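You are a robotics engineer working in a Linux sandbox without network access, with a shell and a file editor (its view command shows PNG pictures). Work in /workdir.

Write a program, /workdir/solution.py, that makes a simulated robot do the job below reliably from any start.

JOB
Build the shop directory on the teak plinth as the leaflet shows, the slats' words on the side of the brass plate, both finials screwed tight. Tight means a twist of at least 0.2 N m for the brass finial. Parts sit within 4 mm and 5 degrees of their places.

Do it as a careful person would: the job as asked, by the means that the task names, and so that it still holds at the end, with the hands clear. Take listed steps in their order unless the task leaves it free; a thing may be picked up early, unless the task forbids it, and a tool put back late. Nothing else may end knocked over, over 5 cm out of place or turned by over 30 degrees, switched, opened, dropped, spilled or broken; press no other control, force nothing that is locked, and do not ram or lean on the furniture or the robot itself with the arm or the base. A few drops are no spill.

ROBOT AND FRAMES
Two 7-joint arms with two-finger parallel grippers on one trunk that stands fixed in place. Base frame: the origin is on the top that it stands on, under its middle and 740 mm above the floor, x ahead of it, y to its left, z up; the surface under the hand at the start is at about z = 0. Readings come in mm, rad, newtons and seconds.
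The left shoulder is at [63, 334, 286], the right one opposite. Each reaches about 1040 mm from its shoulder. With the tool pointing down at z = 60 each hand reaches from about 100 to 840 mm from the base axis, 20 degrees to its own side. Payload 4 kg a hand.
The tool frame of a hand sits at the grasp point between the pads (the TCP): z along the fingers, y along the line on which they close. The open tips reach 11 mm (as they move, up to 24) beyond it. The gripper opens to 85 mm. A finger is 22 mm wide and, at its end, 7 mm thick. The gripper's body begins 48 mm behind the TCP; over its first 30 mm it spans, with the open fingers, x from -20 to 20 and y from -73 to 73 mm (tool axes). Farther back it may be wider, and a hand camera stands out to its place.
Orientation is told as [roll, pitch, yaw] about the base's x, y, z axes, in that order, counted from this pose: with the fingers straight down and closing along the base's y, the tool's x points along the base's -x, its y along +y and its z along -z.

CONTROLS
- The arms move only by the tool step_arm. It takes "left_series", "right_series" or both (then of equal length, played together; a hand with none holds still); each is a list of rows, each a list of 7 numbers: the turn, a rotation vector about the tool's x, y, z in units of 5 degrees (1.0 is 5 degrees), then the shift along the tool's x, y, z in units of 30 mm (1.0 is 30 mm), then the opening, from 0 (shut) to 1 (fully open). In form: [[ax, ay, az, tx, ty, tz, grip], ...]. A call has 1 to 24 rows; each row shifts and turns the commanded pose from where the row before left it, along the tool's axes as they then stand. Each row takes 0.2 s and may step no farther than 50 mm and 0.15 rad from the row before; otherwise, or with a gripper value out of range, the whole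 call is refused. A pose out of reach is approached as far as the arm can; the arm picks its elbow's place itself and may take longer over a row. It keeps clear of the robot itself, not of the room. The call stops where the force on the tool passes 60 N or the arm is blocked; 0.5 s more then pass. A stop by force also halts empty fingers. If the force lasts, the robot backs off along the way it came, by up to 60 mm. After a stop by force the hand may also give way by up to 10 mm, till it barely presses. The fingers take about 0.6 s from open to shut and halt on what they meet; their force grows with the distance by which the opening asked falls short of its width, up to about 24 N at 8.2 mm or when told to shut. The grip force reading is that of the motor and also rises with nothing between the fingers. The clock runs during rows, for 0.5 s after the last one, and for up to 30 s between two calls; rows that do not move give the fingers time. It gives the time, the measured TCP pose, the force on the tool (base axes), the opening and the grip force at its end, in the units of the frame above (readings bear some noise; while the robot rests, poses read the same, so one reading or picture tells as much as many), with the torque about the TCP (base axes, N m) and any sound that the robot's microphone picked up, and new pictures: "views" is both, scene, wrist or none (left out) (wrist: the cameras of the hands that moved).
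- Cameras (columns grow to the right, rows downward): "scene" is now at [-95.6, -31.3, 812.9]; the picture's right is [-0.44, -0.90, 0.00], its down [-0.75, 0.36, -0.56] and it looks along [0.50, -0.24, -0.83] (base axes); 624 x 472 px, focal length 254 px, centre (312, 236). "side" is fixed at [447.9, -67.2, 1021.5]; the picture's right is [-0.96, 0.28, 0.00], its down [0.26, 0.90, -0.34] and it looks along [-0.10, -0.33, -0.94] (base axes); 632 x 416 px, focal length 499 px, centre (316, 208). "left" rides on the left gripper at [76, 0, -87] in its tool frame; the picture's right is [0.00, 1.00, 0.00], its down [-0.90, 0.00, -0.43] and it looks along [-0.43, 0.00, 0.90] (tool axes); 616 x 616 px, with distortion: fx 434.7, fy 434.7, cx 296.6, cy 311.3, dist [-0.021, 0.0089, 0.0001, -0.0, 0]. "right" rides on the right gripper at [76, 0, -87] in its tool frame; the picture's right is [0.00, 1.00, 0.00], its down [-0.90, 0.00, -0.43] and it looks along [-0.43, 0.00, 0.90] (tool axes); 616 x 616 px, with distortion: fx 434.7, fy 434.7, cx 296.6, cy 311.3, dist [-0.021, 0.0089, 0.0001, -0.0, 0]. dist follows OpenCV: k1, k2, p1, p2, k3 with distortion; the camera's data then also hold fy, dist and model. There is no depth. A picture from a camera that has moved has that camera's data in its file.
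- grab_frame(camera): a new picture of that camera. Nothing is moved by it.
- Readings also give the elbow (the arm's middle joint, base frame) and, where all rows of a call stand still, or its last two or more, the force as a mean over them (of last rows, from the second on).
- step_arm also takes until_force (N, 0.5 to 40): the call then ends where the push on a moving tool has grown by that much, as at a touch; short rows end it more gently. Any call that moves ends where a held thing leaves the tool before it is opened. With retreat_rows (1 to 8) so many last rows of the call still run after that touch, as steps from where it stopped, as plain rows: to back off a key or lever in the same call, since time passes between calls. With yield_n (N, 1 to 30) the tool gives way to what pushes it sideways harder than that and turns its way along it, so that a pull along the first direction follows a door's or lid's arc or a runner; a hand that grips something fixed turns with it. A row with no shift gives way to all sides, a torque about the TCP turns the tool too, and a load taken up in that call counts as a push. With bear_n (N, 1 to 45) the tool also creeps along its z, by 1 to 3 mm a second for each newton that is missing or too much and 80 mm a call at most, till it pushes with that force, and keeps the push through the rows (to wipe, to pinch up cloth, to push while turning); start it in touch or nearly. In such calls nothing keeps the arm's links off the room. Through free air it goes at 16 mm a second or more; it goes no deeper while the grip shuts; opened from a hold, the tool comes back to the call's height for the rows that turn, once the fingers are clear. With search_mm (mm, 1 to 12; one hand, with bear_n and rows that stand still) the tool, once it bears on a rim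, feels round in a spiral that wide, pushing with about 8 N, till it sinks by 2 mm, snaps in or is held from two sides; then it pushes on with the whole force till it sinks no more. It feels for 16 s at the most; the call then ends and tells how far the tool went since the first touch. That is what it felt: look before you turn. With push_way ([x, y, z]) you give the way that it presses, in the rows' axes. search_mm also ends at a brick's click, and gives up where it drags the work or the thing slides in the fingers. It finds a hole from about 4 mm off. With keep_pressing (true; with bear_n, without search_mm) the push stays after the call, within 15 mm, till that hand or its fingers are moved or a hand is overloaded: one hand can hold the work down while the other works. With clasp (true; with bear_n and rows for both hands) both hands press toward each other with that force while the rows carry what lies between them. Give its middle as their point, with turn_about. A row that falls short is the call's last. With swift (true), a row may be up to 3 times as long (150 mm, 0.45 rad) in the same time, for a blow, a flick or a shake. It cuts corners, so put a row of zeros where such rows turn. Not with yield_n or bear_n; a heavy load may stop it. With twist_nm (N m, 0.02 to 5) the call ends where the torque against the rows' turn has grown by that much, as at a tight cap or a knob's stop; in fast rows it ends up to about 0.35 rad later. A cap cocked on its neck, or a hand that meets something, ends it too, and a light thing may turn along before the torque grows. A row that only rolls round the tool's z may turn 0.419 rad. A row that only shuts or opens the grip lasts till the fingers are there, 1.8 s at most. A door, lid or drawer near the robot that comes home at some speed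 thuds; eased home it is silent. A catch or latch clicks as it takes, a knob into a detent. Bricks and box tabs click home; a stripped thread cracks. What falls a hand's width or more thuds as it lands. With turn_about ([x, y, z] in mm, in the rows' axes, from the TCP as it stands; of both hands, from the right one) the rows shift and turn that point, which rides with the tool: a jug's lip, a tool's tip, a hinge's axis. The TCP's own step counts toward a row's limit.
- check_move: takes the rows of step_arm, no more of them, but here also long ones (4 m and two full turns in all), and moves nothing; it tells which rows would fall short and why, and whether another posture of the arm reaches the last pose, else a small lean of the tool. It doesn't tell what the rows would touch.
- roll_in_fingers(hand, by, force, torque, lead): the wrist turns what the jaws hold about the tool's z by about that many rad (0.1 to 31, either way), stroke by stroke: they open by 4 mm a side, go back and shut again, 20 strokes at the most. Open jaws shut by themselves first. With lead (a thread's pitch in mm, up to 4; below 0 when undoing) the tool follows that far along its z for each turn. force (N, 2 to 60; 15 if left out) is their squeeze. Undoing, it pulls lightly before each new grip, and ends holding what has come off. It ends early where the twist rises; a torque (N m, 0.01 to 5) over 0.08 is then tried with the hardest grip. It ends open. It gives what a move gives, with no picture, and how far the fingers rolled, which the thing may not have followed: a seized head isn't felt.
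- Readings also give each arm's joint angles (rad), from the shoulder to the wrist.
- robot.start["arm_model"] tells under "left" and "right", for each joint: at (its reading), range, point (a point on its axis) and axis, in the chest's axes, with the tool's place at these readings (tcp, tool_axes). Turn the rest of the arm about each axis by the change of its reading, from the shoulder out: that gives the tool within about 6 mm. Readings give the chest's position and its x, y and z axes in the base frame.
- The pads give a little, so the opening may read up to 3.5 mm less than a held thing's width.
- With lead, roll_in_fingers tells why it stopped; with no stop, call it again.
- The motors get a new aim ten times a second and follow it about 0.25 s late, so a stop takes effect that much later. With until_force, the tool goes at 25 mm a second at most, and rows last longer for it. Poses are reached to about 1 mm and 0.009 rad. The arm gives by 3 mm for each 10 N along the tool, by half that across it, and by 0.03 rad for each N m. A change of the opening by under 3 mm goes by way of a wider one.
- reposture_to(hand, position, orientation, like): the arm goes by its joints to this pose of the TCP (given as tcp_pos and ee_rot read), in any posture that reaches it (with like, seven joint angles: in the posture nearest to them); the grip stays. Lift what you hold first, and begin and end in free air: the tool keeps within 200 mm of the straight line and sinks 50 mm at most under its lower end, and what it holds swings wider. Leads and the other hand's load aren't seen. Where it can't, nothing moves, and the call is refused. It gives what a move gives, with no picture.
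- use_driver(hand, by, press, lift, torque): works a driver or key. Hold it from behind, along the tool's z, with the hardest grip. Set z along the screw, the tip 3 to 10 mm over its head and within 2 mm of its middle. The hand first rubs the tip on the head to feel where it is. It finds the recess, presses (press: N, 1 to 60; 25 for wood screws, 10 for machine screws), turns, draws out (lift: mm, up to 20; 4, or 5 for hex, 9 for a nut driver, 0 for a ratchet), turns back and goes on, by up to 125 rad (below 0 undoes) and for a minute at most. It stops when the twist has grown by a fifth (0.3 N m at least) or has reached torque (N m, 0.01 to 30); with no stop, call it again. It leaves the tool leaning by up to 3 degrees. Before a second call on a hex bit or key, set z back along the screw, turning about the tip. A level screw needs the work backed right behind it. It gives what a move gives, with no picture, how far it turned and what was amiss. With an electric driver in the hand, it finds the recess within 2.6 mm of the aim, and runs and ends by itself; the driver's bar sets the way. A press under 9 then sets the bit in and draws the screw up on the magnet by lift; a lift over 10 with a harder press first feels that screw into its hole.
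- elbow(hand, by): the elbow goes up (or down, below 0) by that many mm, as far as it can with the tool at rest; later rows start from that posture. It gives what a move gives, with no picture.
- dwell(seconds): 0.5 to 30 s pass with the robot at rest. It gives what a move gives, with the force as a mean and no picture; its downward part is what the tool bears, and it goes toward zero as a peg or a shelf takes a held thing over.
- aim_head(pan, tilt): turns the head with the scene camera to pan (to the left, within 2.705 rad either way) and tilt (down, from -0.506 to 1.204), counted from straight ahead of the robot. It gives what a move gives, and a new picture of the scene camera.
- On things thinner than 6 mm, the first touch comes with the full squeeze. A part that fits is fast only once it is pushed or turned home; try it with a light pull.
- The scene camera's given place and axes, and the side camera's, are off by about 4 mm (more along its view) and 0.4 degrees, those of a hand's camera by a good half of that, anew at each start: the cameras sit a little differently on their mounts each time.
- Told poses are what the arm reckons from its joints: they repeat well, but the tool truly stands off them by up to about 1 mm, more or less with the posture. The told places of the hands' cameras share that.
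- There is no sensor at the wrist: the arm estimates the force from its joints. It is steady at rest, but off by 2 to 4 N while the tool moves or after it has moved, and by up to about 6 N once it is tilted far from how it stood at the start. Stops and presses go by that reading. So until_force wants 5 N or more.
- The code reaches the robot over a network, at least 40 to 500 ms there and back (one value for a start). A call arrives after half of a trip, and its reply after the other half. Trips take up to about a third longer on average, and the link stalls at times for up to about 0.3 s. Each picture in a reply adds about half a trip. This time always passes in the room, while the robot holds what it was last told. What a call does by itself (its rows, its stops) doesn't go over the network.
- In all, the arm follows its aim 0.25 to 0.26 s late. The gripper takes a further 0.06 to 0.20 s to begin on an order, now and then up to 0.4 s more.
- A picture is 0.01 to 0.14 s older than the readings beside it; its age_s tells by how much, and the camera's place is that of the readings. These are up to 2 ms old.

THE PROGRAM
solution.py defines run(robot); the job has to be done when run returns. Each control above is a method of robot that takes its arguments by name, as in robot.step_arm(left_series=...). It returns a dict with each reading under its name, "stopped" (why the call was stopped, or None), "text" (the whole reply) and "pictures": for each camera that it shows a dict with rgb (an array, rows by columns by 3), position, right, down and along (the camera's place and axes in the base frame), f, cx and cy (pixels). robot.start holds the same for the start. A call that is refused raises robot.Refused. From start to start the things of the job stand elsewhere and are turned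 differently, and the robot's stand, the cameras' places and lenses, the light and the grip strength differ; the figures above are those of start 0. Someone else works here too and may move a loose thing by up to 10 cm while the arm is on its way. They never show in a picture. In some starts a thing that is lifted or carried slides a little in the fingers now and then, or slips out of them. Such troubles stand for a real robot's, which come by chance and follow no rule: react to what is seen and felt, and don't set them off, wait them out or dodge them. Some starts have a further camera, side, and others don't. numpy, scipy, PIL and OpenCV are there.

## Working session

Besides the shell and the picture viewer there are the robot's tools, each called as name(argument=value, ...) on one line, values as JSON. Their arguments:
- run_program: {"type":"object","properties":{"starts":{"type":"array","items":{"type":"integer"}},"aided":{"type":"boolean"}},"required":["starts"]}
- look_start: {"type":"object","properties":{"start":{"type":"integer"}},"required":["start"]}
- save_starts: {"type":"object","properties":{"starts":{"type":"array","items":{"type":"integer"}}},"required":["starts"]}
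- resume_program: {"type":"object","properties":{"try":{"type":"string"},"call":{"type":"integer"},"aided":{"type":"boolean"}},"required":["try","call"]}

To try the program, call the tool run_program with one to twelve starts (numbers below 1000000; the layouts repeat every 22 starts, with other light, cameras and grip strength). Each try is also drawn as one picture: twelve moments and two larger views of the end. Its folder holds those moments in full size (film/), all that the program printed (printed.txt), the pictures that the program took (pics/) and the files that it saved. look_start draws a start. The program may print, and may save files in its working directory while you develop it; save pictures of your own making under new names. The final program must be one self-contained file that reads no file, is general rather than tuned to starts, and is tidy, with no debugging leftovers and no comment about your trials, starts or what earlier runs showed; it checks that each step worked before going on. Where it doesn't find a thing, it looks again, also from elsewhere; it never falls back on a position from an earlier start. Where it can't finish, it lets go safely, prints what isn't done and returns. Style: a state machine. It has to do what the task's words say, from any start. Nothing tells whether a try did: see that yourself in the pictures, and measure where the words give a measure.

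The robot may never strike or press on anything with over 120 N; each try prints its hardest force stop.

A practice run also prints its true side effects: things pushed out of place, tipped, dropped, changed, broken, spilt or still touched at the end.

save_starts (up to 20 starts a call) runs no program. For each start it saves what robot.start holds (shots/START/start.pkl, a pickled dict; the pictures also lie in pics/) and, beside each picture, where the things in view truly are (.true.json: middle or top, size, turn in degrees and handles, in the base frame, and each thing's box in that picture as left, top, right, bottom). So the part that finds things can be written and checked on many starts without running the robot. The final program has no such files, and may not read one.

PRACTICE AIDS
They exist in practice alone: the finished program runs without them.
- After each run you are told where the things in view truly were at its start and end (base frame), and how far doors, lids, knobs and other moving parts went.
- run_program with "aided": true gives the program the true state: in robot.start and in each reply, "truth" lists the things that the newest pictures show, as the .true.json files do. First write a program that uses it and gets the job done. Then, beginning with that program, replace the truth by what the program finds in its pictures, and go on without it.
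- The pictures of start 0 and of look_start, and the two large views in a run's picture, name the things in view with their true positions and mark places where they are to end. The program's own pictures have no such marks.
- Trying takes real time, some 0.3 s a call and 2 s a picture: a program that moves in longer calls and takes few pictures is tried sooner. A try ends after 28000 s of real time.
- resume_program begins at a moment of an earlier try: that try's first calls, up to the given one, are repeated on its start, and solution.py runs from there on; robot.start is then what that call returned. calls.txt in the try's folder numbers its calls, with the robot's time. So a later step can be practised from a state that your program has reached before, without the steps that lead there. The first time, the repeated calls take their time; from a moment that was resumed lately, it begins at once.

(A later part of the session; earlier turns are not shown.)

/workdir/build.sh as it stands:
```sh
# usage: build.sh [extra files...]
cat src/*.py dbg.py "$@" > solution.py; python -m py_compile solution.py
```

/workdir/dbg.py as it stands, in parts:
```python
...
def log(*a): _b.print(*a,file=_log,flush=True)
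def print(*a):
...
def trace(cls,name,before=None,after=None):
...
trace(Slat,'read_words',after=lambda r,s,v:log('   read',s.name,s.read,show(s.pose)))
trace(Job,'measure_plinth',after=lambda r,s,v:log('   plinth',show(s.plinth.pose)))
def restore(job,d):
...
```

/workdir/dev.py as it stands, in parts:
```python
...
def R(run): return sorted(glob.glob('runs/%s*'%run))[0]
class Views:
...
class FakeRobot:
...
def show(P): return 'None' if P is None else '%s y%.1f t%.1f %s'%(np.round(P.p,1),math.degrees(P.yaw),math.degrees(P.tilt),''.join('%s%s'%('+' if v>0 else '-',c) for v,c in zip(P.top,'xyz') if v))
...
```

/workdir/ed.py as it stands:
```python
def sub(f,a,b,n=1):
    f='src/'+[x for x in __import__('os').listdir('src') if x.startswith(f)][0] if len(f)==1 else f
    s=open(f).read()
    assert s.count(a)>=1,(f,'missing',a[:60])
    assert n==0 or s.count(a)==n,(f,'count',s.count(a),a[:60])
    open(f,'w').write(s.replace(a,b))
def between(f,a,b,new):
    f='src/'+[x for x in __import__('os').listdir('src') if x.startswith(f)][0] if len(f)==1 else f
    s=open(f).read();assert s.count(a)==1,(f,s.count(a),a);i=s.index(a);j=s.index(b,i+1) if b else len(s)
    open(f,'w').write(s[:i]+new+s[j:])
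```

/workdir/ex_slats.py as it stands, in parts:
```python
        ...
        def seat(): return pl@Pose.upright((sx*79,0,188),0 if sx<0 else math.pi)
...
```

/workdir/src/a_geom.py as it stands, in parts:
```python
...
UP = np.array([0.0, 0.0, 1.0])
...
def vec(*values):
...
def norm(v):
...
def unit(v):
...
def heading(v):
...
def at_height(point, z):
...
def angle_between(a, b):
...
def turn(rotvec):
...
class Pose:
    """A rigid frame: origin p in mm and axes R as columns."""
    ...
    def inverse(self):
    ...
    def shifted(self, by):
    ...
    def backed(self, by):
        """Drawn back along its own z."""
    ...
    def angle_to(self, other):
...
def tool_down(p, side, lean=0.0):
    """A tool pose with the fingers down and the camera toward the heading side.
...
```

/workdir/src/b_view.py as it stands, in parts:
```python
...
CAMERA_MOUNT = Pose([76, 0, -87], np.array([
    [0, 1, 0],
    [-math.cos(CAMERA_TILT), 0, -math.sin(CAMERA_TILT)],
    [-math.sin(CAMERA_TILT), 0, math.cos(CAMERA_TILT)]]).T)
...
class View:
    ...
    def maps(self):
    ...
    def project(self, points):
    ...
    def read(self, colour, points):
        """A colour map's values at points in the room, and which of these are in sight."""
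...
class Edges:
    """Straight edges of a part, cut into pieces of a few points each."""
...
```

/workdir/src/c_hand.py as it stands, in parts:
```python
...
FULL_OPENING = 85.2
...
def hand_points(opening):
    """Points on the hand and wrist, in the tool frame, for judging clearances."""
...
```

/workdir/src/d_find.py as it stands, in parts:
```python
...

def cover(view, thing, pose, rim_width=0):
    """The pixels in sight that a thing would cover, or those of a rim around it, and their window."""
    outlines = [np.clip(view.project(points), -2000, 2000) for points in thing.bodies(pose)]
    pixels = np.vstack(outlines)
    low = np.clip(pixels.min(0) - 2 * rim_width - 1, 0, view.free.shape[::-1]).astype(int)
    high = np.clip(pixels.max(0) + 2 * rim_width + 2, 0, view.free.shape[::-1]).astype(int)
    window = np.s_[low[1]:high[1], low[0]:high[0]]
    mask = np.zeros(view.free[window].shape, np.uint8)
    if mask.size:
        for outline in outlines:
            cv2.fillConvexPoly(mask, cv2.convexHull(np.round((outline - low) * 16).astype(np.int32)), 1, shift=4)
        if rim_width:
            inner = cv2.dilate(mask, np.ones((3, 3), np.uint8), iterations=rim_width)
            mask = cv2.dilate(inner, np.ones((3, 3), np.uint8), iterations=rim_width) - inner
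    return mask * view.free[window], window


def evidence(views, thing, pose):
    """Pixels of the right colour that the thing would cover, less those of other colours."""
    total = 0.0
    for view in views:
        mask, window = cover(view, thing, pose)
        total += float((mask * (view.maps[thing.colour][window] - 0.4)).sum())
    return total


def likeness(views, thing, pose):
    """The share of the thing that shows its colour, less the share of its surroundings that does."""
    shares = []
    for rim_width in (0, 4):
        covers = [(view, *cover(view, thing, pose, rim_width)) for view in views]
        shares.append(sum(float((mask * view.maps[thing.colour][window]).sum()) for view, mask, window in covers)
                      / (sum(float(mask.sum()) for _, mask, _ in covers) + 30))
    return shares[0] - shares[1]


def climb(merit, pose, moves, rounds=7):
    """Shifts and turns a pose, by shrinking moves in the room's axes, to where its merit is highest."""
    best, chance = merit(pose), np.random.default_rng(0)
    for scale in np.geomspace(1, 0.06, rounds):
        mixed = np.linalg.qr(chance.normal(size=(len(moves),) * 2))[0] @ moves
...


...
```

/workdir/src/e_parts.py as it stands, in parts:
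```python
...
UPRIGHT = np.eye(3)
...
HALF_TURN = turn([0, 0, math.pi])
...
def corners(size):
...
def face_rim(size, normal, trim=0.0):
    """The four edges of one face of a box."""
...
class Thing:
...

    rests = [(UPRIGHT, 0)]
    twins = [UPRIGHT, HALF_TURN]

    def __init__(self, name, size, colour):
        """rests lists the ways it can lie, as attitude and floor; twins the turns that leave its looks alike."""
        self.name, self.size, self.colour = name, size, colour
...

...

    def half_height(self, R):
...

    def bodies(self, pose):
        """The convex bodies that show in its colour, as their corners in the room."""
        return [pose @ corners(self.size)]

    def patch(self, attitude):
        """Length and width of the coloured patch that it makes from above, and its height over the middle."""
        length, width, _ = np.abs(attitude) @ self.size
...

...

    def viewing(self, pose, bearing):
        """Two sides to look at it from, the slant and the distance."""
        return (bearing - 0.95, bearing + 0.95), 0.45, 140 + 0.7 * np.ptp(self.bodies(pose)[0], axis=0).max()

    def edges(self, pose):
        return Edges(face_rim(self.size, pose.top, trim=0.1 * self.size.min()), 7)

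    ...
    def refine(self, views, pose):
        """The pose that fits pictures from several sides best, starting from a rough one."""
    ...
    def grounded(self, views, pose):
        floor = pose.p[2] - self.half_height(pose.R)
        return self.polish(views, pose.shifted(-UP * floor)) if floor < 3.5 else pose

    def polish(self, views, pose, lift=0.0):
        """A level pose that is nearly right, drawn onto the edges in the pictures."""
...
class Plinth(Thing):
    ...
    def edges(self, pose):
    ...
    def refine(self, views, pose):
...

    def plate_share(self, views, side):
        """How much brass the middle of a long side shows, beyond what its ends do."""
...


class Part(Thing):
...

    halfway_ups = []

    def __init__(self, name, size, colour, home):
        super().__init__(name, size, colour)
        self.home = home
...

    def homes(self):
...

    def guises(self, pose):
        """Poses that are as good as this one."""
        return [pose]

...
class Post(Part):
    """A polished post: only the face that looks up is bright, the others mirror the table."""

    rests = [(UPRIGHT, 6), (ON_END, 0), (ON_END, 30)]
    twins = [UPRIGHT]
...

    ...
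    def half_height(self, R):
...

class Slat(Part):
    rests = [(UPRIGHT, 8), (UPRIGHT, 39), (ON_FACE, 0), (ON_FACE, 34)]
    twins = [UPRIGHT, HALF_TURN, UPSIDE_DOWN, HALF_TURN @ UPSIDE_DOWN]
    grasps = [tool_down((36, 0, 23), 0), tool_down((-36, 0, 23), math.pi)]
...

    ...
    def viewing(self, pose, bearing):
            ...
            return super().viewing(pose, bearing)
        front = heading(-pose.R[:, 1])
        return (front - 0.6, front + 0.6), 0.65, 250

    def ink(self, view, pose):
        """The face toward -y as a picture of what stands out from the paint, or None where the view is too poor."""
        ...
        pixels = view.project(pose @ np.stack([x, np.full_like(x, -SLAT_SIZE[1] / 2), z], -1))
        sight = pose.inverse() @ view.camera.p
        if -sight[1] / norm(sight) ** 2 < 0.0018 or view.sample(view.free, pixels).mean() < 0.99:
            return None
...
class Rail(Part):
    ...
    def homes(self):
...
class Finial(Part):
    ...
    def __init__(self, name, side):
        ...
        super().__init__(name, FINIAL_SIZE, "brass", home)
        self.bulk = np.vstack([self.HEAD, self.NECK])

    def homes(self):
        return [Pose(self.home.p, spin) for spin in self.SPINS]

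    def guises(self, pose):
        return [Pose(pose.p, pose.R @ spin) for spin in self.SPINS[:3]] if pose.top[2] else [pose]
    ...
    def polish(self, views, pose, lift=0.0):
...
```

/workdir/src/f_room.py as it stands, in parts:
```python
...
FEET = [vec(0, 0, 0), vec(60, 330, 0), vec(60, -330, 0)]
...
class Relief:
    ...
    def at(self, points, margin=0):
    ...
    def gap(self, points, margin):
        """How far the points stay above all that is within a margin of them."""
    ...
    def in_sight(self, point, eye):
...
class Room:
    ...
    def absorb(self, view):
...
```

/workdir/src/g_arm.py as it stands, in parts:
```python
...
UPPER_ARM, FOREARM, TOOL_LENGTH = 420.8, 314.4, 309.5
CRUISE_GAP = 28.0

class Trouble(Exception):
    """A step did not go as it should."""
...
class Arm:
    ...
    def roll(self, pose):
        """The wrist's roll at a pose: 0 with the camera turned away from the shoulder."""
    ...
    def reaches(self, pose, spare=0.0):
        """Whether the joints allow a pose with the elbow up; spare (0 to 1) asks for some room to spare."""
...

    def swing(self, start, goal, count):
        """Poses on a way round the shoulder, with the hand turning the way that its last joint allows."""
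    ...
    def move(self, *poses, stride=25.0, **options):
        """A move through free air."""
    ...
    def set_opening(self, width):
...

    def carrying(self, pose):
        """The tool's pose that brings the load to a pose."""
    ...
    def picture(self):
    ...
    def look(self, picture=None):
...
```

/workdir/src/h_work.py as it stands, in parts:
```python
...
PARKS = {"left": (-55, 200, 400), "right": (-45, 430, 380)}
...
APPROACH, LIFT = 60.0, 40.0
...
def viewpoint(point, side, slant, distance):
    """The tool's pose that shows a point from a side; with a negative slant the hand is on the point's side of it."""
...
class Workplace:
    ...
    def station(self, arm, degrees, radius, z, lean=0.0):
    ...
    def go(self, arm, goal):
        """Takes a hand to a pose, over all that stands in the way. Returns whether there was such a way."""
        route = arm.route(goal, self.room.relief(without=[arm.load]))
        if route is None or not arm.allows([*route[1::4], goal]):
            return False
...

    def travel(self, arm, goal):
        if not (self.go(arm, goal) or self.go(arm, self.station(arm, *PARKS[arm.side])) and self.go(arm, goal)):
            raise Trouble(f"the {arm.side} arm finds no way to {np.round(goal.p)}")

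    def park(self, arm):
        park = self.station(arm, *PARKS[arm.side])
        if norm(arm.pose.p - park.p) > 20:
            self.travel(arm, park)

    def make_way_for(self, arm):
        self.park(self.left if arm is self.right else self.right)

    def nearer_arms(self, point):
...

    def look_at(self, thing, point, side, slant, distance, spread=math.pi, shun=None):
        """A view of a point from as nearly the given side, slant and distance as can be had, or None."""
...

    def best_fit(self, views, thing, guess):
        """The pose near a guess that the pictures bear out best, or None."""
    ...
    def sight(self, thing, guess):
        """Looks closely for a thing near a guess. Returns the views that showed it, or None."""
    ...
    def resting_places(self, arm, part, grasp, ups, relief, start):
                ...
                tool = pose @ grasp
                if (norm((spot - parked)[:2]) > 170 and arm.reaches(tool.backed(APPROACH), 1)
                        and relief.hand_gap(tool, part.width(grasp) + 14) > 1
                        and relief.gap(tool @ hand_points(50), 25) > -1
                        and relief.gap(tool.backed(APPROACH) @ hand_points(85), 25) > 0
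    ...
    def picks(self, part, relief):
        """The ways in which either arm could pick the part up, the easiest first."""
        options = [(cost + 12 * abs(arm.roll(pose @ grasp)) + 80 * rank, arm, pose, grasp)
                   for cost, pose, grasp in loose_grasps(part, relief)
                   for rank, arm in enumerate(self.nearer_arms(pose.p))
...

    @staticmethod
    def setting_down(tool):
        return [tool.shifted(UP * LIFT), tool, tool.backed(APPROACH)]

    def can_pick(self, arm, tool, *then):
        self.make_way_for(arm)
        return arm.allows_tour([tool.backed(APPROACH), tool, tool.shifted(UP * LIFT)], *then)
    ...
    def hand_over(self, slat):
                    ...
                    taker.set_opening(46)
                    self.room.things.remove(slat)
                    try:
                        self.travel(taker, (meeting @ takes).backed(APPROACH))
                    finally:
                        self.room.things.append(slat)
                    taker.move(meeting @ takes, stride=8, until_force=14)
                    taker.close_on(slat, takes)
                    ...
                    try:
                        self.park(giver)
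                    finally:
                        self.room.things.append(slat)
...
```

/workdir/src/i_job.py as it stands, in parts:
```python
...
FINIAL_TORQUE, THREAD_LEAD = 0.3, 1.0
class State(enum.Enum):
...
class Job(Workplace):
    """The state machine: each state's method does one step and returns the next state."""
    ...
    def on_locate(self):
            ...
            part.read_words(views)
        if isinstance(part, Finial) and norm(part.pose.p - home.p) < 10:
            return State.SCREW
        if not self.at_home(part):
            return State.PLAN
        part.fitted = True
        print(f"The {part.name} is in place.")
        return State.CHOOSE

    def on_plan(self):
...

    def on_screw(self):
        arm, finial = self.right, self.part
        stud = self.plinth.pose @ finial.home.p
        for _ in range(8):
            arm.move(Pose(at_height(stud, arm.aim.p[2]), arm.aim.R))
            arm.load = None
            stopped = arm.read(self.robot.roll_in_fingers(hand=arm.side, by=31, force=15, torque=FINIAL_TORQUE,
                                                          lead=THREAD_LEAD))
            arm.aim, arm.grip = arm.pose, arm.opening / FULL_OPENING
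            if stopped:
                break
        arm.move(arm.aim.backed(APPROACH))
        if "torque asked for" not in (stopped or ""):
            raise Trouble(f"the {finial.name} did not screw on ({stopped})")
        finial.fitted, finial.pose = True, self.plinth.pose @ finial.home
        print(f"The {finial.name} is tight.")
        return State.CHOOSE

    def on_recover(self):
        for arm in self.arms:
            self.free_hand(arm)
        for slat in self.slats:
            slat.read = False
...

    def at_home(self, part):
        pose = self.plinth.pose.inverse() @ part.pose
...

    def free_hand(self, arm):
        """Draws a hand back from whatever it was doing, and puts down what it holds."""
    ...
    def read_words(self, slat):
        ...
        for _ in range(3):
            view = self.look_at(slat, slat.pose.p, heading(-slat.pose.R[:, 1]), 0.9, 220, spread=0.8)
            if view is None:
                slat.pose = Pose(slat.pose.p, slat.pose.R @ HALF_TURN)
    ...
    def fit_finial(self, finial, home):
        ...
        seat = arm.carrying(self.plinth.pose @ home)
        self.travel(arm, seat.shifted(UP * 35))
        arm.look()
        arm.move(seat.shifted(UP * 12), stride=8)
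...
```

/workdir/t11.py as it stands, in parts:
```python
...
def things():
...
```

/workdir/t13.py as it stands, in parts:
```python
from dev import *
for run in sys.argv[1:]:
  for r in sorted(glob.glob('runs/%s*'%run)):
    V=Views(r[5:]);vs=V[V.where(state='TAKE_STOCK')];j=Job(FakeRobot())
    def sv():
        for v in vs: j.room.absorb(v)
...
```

View /workdir/tmp/a.png

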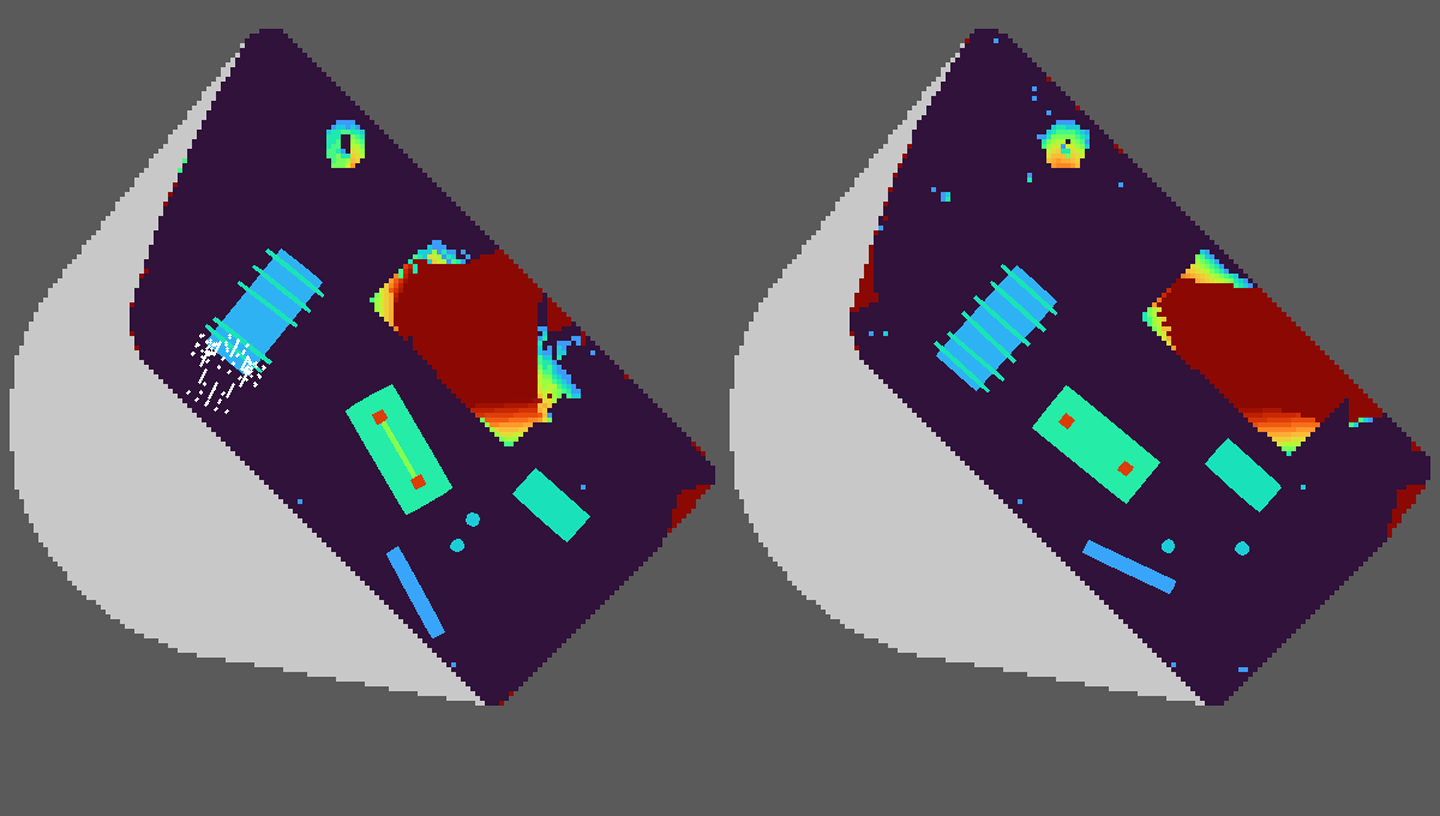

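```bash
cd /workdir && python - <<'E'
from ed import *
between('d','def cover(view','def climb(','''def cover(view, thing, pose, rim_width=0):
    """The pixels that a thing would cover, as masks of those sure and those allowed to show its colour.

    With rim_width the second mask is a rim around the thing. Also returns the masks' window in the picture.
    """
    sure, whole = ([np.clip(view.project(points), -2000, 2000) for points in bodies]
                   for bodies in (thing.lit(pose), thing.bodies(pose)))
    pixels = np.vstack(whole)
    low = np.clip(pixels.min(0) - 2 * rim_width - 1, 0, view.free.shape[::-1]).astype(int)
    high = np.clip(pixels.max(0) + 2 * rim_width + 2, 0, view.free.shape[::-1]).astype(int)
    window = np.s_[low[1]:high[1], low[0]:high[0]]
    masks = np.zeros((2, *view.free[window].shape), np.uint8)
    if masks.size:
        for mask, outlines in zip(masks, (sure, whole)):
            for outline in outlines:
                cv2.fillConvexPoly(mask, cv2.convexHull(np.round((outline - low) * 16).astype(np.int32)), 1, shift=4)
        if rim_width:
            inner = cv2.dilate(masks[1], np.ones((3, 3), np.uint8), iterations=rim_width)
            masks[1] = cv2.dilate(inner, np.ones((3, 3), np.uint8), iterations=rim_width) - inner
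    return masks * view.free[window], window


def evidence(views, thing, pose):
    """Pixels of the right colour that the thing would cover, less those that should have it and do not."""
    total = 0.0
    for view in views:
        (sure, allowed), window = cover(view, thing, pose)
        colour = view.maps[thing.colour][window]
        total += float((sure * (0.7 * colour - 0.4) + 0.3 * allowed * colour).sum())
    return total


def likeness(views, thing, pose):
    """The share of the thing that shows its colour, less the share of its surroundings that does."""
    coloured, area = np.zeros(2), np.full(2, 30.0)
    for view in views:
        masks, window = cover(view, thing, pose, 4)
        coloured += (masks * view.maps[thing.colour][window]).sum((1, 2))
        area += masks.sum((1, 2))
    return float(coloured / area @ [1, -1])


''')
between('e','''    def patch(self, attitude):
        """Length''','''    def edges(self, pose):
        return Edges(face_rim(self.size, pose.top''','''    def lit(self, pose):
        """The bodies or faces that are sure to show its colour. The sides of a glossy thing mirror the table."""
        if not self.glossy:
            return self.bodies(pose)
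        points = corners(self.size)
        return [pose @ points[points[:, axis] * pose.R[2, axis] > 0] for axis in np.flatnonzero(abs(pose.R[2]) > 0.55)]

    def patch(self, attitude):
        """Length and width of the coloured patch that it makes from above, and its height over the middle."""
        length, width, _ = np.abs(attitude) @ self.size
        return length, max(width, 7), self.half_height(attitude) * (1 if self.glossy else 0.5)

    def focus(self, pose):
        """The point to look at."""
        return np.vstack(self.lit(pose)).mean(0)

    def viewing(self, pose, bearing):
        """The side, slant and distance of two views that tell its pose."""
        extent = np.ptp(self.lit(pose)[0], axis=0).max()
        middle, apart = (heading(pose.R[:, self.size.argmax()]), math.pi / 2) if extent > 60 else (bearing, 0.95)
        return [(middle + sign * apart, 0.45, 140 + 0.7 * extent) for sign in (-1, 1)]

''')
sub('e','''"""The convex bodies that show in its colour, as their corners in the room."""''','''"""The convex bodies that it is made of, as their corners in the room."""''')
sub('e','''    twins = [UPRIGHT, HALF_TURN]

    def __init__(self, name, size, colour):''','''    twins = [UPRIGHT, HALF_TURN]
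    glossy = False

    def __init__(self, name, size, colour):''')
between('e','''    def viewing(self, pose, bearing):
        return (pose.yaw - math.pi''','''    def plate_share''','''    def viewing(self, pose, bearing):
        return [(pose.yaw + side, 0.5, 330) for side in (-math.pi / 2, math.pi / 2)]

''')
between('e','''    """A polished post: only''','''    rests = [(UPRIGHT, 6)''','''    glossy = True
''')
between('e','''    def bodies(self, pose):
        points = corners(self.size)
        return [pose @ points[points @ pose.top''','''    def edges(self, pose):
        return POST_TOP''','')
sub('e','''class Slat(Part):
''','''class Slat(Part):
    glossy = True
''')
between('e','''        front = heading(-pose.R[:, 1])
''','''    def ink(self''','''        in_rack = 17 < pose.p[2] < 25
        return [(heading(pose.R[:, 1] if in_rack else -pose.R[:, 1]), 0.8, 230), (bearing, 0.2, 220)]

''')
between('h','    def look_at(self','    def best_fit','''    def look_at(self, thing, point, side, slant, distance, suits):
        """A view of a point from as nearly the given side, slant and distance as can be had, or None.

        suits tells whether a line from the point to the camera will do.
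        """
        relief, sights, hand = self.room.relief(), self.room.relief(without=[thing]), hand_points(85)
        arms, refusals = self.nearer_arms(point), 0
        options = itertools.product((0, 1), np.arange(-9, 9) * 0.35, (slant, slant - 0.2, -min(slant, 0.5)),
                                    (1, 1.25, 1.6))
        for index, aside, tip, scale in sorted(options, key=lambda o: (
                3 * o[0] + abs(o[1]) + 0.5 * (o[2] != slant) + 0.3 * (o[2] < 0) + 1.5 * o[3])):
            arm, tool = arms[index], viewpoint(point, side + aside, tip, scale * distance)
            eye = tool @ CAMERA_MOUNT.p
            if (suits(eye - point) and arm.reaches(tool, 0.5) and arm.leeway(tool) > 50 and refusals < 20
                    and relief.gap(tool @ hand, 17.5) > 20 and sights.in_sight(point, eye)):
                self.make_way_for(arm)
                arm.set_opening(FULL_OPENING)
                if self.go(arm, tool):
                    view = arm.look()
                    self.room.absorb(view)
                    return view
                refusals += 1
        return None

    def close_views(self, thing, pose):
        """Up to two views of a thing, from well apart as seen along its length."""
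        point, views = thing.focus(pose), []
        along = at_height(pose.R[:, thing.size.argmax()], 0) * (thing.size.max() > 100)
        across = np.eye(3) - np.outer(along, along)

        def suits(sight):
            return all(angle_between(across @ sight, across @ (view.camera.p - point)) > 0.45 for view in views)

        for wish in thing.viewing(pose, heading(point - self.nearer_arms(point)[0].shoulder)):
            views += filter(None, [self.look_at(thing, point, *wish, suits)])
        return views

''')
between('h','''    def travel(self, arm, goal):''','''    def park(self''','''    def travel(self, arm, goal):
        """The same, if need be by drawing the hand back first or by way of its parking place."""
        inward = unit(at_height(arm.shoulder - arm.aim.p, 0))
        detours = [arm.aim.shifted(80 * turn(UP * yaw) @ inward + UP * rise) for rise in (0, 80) for yaw in (0, 1, -1)]
        for stops in (detours, [self.station(arm, *PARKS[arm.side])], []):
            if self.go(arm, goal):
                return
            any(self.go(arm, stop) for stop in stops)
        raise Trouble(f"the {arm.side} arm finds no way to {np.round(goal.p)}")

''')
sub('g','''    def swing(self, start''','''    def leeway(self, pose):
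        """How far the hand stays from the trunk and from the other arm's base."""
        points = pose @ hand_points(85)
        pillars = [foot for foot in FEET if norm((foot - self.shoulder)[:2]) > 100]
        return min(np.linalg.norm((points - foot)[:, :2], axis=1).min() for foot in pillars) - PILLAR_RADIUS

    def swing(self, start''')
sub('g','CRUISE_GAP = 28.0','CRUISE_GAP, PILLAR_RADIUS = 28.0, 50.0')
sub('h','''and arm.reaches(tool.backed(APPROACH), 1)
''','''and arm.reaches(tool.backed(APPROACH), 1)
                        and min(arm.leeway(tool), arm.leeway(tool.backed(APPROACH))) > 50
''')
sub('h','''+ 12 * abs(arm.roll(pose @ grasp)) + 80 * rank, arm''','''+ 12 * abs(arm.roll(pose @ grasp)) + 80 * rank
                    + 2 * max(0, 60 - arm.leeway(pose @ grasp)), arm''')
sub('i','''            view = self.look_at(slat, slat.pose.p, heading(-slat.pose.R[:, 1]), 0.9, 220, spread=0.8)
''','''            front = -slat.pose.R[:, 1]
            view = self.look_at(slat, slat.pose.p, heading(front), 0.9, 220, lambda sight: slat.legible(sight, front))
''')
sub('e','''        sight = pose.inverse() @ view.camera.p
        if -sight[1] / norm(sight) ** 2 < 0.0018 or view''','''        if not self.legible(view.camera.p - pose.p, -pose.R[:, 1]) or view''')
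sub('e','''    def ink(self''','''    @staticmethod
    def legible(sight, normal):
        """Whether a face with this normal is seen large enough along a line of sight."""
        return sight @ normal / norm(sight) ** 2 > 0.0018

    def ink(self''')
E
cat > t14.py <<'E'
# refit every logged LOCATE pair of a run offline and compare with truth
from dev import *
for run in sys.argv[2:]:
    V=Views(run);j=Job(FakeRobot());by={t.name:t for t in j.room.things};groups=[]
    for i,d in enumerate(V.d):
        if d['state']=='LOCATE' and sys.argv[1] in d['part']:
            if groups and groups[-1][-1]==i-1 and len(groups[-1])<2 and V.d[i-1]['part']==d['part']: groups[-1].append(i)
            else: groups.append([i])
    for g in groups:
        vs=V[g];th=by[vs[0].x['part']];P=vs[0].things[th.name]
        if P is None: continue
        Q=th.refine(vs,P);T=[t for v in vs for t in v.x['truth']]
        t=min(T,key=lambda t:norm(np.array(t['centre'])-Q.p))
        print(run,g,th.name,show(Q),'like %.2f'%likeness(vs,th,Q),'d',np.round(Q.R.T@(Q.p-t['centre']),1),t['yaw'],t.get('tilt'))
E
python t14.py slat 017 018_start5 018_start0; python t13.py 018
```

```text
017 [22, 23] blue slat [  87.5 -117.    20.5] y140.7 t0.0 +z like 0.98 d [-1.8 -0.2 -0.5] -39.0 0
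017 [25, 26] blue slat [277.2  54.9  13. ] y0.1 t0.0 +z like 0.97 d [-0.8  0.9  0. ] -180.0 0
017 [37, 38] blue slat [ 245.6 -191.8   13. ] y-89.9 t0.0 +z like 0.92 d [1.8 0.6 0. ] 90.0 0
017 [40, 41] blue slat [ 245.7 -182.8   13. ] y-90.1 t0.0 +z like 0.91 d [1.8 0.7 0. ] 90.0 0
017 [43, 44] blue slat [ 245.  -184.6   13. ] y-90.4 t0.0 +z like 0.96 d [1.6 0.  0. ] 90.0 0
017 [46, 47] blue slat [ 245.4 -184.9   13. ] y-89.9 t0.0 +z like 0.93 d [1.9 0.4 0. ] 90.0 0
017 [49, 50] blue slat [276.2  56.4  13. ] y-90.2 t0.0 +z like 0.95 d [0.6 1.2 0. ] 90.0 0
017 [55, 56] blue slat [ 380.1 -383.8   52.5] y-60.2 t0.0 +z like 0.84 d [-2.3  0.3  0.5] 120.0 0
017 [59, 60] blue slat [ 380.1 -384.2   52.9] y-60.3 t0.0 +z like 0.82 d [-2.   0.1  0.9] 120.0 0
017 [63, 64] blue slat [ 382.5 -389.9   53.8] y-60.1 t0.0 +z like 0.85 d [ 4.1 -0.6  1.8] 120.0 0
017 [67, 68] blue slat [ 383.3 -390.6   53.3] y-60.1 t0.0 +z like 0.86 d [ 5.1 -0.3  1.3] 120.0 0
017 [71, 72] blue slat [ 383.2 -390.8   53.4] y-60.1 t0.0 +z like 0.86 d [ 5.3 -0.5  1.4] 120.0 0
017 [75, 76] blue slat [ 382.9 -390.2   53.2] y-60.1 t0.0 +z like 0.86 d [ 4.6 -0.4  1.2] 120.0 0
018_start5 [24, 25] blue slat [  86.8 -117.4   19.8] y-39.3 t0.0 +z like 0.99 d [ 1.5 -0.5 -1.2] -39.0 0
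018_start5 [28, 29] blue slat [  86.6 -117.6   20.3] y-39.3 t0.0 +z like 0.98 d [ 1.5 -0.8 -0.7] -39.0 0
018_start5 [32, 33] blue slat [  86.6 -117.3   19.6] y-39.3 t0.0 +z like 0.99 d [ 1.3 -0.6 -1.4] -39.0 0
018_start5 [35, 36] blue slat [ 271.4 -155.2   13. ] y-23.0 t0.0 +z like 0.96 d [ 0.4 -0.   0. ] -23.0 0
018_start5 [40, 41] blue slat [ 380.9 -384.3   51.6] y-60.3 t0.0 +z like 0.84 d [-1.5  0.8 -0.4] -60.0 0
018_start5 [44, 45] blue slat [ 382.5 -390.2   53.6] y-60.2 t0.0 +z like 0.86 d [ 4.4 -0.8  1.6] -60.0 0
018_start5 [46] yellow slat [  40.5 -171.4   13. ] y-39.8 t0.0 +z like 0.90 d [ 0.4  5.  -8. ] -39.0 0
018_start5 [49] yellow slat [  34.6 -177.6   28. ] y-39.7 t0.0 +z like 0.90 d [-0.1 -3.6  7. ] -39.0 0
018_start5 [52] yellow slat [  35.8 -177.3   24.5] y-39.7 t0.0 +z like 0.92 d [ 0.5 -2.6  3.5] -39.0 0
018_start5 [55] yellow slat [  37.8 -177.1   20.9] y-39.8 t0.0 +z like 0.92 d [ 1.9 -1.1 -0.1] -39.0 0
018_start5 [58] yellow slat [  38.4 -176.7   19.9] y-39.6 t0.0 +z like 0.92 d [ 2.2 -0.4 -1.1] -39.0 0
018_start5 [61] yellow slat [  36.1 -180.2   25.4] y-39.7 t0.0 +z like 0.91 d [ 2.6 -4.6  4.4] -39.0 0
018_start5 [64, 65] yellow slat [  34.5 -178.2   28.1] y-39.7 t0.0 +z like 0.92 d [ 0.1 -4.   7.1] -39.0 0
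018_start0 [27, 28] blue slat [ 111.  -149.7   21.1] y-42.7 t0.0 +z like 0.97 d [ 0.4 -1.9  0.1] -43.0 0
018_start0 [30, 31] blue slat [ 335.7 -185.4   13. ] y-67.5 t0.0 +z like 0.88 d [-0.2  0.9  0. ] -68.0 0
018_start0 [33, 34] blue slat [ 335.8 -185.    13. ] y-90.1 t0.0 +z like 0.95 d [ 0.  -0.2  0. ] -90.0 0
018_start0 [36, 37] blue slat [ 335.4 -182.    13. ] y-90.0 t0.0 +z like 0.97 d [-0.   0.4  0. ] -90.0 0
018_start0 [39, 40] blue slat [ 336.1 -183.3   13. ] y-89.8 t0.0 +z like 0.96 d [0.3 0.1 0. ] -90.0 0
018_start0 [44, 45] blue slat [ 333.7 -184.4   17. ] y-88.1 t0.0 +z like 0.93 d [-0.7 -2.2  4. ] -88.0 0
018_start0 [47, 48] blue slat [ 335.6 -183.4   13. ] y-90.2 t0.0 +z like 0.96 d [-0.6  0.6  0. ] -90.0 0
018_start0 [50, 51] blue slat [ 335.2 -183.9   13. ] y-90.0 t0.0 +z like 0.96 d [-0.1  0.2  0. ] -90.0 0
018_start0 [53, 54] blue slat [ 333.4 -181.5   16.6] y-89.9 t0.0 +z like 0.95 d [-0.5 -1.6  3.6] -90.0 0
018_start0 [56, 57] blue slat [ 335.9 -183.2   13. ] y-90.0 t0.0 +z like 0.96 d [ 0.2 -0.1  0. ] -90.0 0
018_start0 [59, 60] blue slat [ 335.7 -182.2   13. ] y-90.2 t0.0 +z like 0.96 d [0.2 0.7 0. ] -90.0 0
runs/018_start0 6s
   plinth [ 334.6 -377.4   19.5] y141.4 t0.0 +z 0.68
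   slat rack [ 126.5 -134.2    8.5] y-132.0 t0.0 +z 0.61
   post holder [ 640.3 -440.8   16. ] y137.9 t0.0 +z 0.58
   first post [ 605.1 -410.1  100. ] y46.3 t0.0 +z 0.74
   second post [ 663.2 -464.7  100. ] y54.1 t0.0 +z 0.60
   blue slat [ 113.5 -149.1   21. ] y137.3 t0.0 +z 0.96
   yellow slat [  54.1 -213.    21. ] y137.8 t0.0 +z 0.94
   green slat [199.5 -57.5  21. ] y137.5 t0.0 +z 0.74
   white slat [ 143.4 -120.5   21. ] y137.5 t0.0 +z 0.94
   red slat [  83.6 -179.9   21. ] y136.7 t0.0 +z 0.59
   black slat [173.2 -90.3  21. ] y137.6 t0.0 +z 0.61
   top rail [ 402.5 -631.6    7. ] y155.0 t0.0 +z 0.86
   first finial [ 483.7 -588.4   12. ] y-5.0 t0.0 +z 0.84
   second finial [ 638.5 -592.2   12. ] y31.8 t0.0 +z 0.81
runs/018_start5 5s
   plinth [ 381.7 -386.1   19.5] y120.2 t0.0 +z 0.83
   slat rack [ 100.1 -100.9    8.5] y51.2 t0.0 +z 0.60
   post holder [ 698.3 -502.9   16. ] y138.2 t0.0 +z 0.79
   first post [ 713.6 -523.1  100. ] y39.9 t0.0 +z 0.76
   second post [ 656.3 -467.1  100. ] y46.7 t0.0 +z 0.74
   blue slat [  86.1 -116.2   21. ] y140.8 t0.0 +z 0.96
   yellow slat [  33.6 -184.9   21. ] y139.8 t0.0 +z 0.93
   green slat [166.9 -20.5  21. ] y141.4 t0.0 +z 0.55
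   white slat [112.  -83.7  21. ] y140.9 t0.0 +z 0.95
   red slat [  60.7 -150.8   21. ] y140.5 t0.0 +z 0.51
   black slat [138.2 -50.8  21. ] y141.1 t0.0 +z 0.74
   top rail [ 415.3 -684.3    7. ] y118.6 t0.0 +z 0.84
   first finial [ 503.1 -586.3   12. ] y-24.4 t0.0 +z 0.86
   second finial [ 535.  -532.5   12. ] y34.2 t0.0 +z 0.85
```

```bash
cd /workdir && python - <<'E'
from ed import *
sub('e','''        floor = pose.p[2] - self.half_height(pose.R)
        return self.polish(views, pose.shifted(-UP * floor)) if floor < 3.5 else pose
''','''        """Set down on the table, or on another known floor, if it is nearly there."""
        underside = max(0.0, pose.p[2] - self.half_height(pose.R))
        floor = min([0] + [floor for _, floor in self.rests], key=lambda floor: abs(floor - underside))
        if abs(floor - underside) > 3.5:
            return pose
        return self.polish(views, Pose(at_height(pose.p, floor + self.half_height(pose.R)), pose.R))
''')
sub('e','''    halfway_ups = []

    def __init__(self, name, size, colour, home):''','''    halfway_ups = []
    play = vec(3.5, 3.5, 3.5)

    def __init__(self, name, size, colour, home):''')
sub('e','''    def guises(self, pose):
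        """Poses''','''    def sits(self, pose):
        """Whether a pose in the plinth's frame is its home, as far as pictures can tell."""
        return any(np.all(abs(pose.p - home.p) < self.play) and pose.angle_to(home) < 0.07 for home in self.homes())

    def guises(self, pose):
        """Poses''')
sub('e','''class Slat(Part):
    glossy = True
''','''class Slat(Part):
    glossy = True
    play = vec(9, 3, 3.5)
''')
sub('e','''        self.bulk = np.vstack([self.HEAD, self.NECK])
''','''        self.bulk = np.vstack([self.HEAD, self.NECK])
        self.tight = False

    def sits(self, pose):
        return self.tight and norm(pose.p - self.home.p) < 4.5
''')
between('i','    def at_home(self','    def free_hand','')
sub('i','''        if isinstance(part, Finial) and norm(part.pose.p - home.p) < 10:
            return State.SCREW
        if not self.at_home(part):
            return State.PLAN
        part.fitted = True
        print(f"The {part.name} is in place.")
        return State.CHOOSE
''','''        if part.sits(self.plinth.pose.inverse() @ part.pose):
            part.fitted, part.pose = True, Pose(home.p, part.pose.R)
            print(f"The {part.name} is in place.")
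            return State.CHOOSE
        return State.SCREW if isinstance(part, Finial) and norm(part.pose.p - home.p) < 13 else State.PLAN
''')
between('i','    def on_screw(self','    def on_recover','''    def on_screw(self):
        arm, finial = self.right, self.part
        stud = self.plinth.pose @ finial.home.p
        if not arm.load:
            tool = tool_down(finial.pose.p + finial.grasps[0].p, heading(stud - arm.shoulder))
            self.make_way_for(arm)
            self.travel(arm, tool.backed(APPROACH))
            arm.set_opening(45)
            arm.move(tool, stride=8, until_force=12)
        arm.load = stopped = None
        for _ in range(6):
            stopped = arm.roll_screw(FINIAL_TORQUE, THREAD_LEAD)
            if stopped:
                break
            arm.move(Pose(at_height(stud, arm.aim.p[2]), arm.aim.R))
        arm.move(arm.aim.backed(APPROACH))
        finial.pose, finial.tight = self.plinth.pose @ finial.home, "torque asked for" in (stopped or "")
        if not finial.tight:
            raise Trouble(f"the {finial.name} did not screw on ({stopped})")
        return State.LOCATE

''')
sub('g','''    def carrying(self''','''    def roll_screw(self, torque, lead):
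        """Screws on what is between the fingers for some turns. Returns why it ended early, or None."""
        stopped = self.read(self.robot.roll_in_fingers(hand=self.side, by=31, force=15, torque=torque, lead=lead))
        self.aim, self.grip = self.pose, self.opening / FULL_OPENING
        return stopped

    def carrying(self''')
sub('h','''self.room.relief(without=[arm.load]))
        if route''','''self.room.relief(without=[self.left.load, self.right.load]))
        if route''')
sub('h','''                    self.room.things.remove(slat)
                    try:
                        self.travel(taker, (meeting @ takes).backed(APPROACH))
                    finally:
                        self.room.things.append(slat)
''','''                    self.travel(taker, (meeting @ takes).backed(APPROACH))
''')
sub('h','''                    self.room.things.remove(slat)
                    try:
                        self.park(giver)
                    finally:
                        self.room.things.append(slat)
''','''                    self.park(giver)
''')
sub('i','''        self.travel(arm, seat.shifted(UP * 35))
''','''        self.travel(arm, seat.shifted(UP * 35 - 12 * seat.R[:, 0]))
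''')
sub('dbg.py',"trace(Job,'measure_plinth'","trace(Arm,'roll_screw',after=lambda r,a,*k:log('   rolled',SPY.n,a.pose.p,a.opening,np.array(SPY.last['right_wrist_torque'])))\ntrace(Job,'measure_plinth'")
E
sh build.sh
```

```text
(no output)
```

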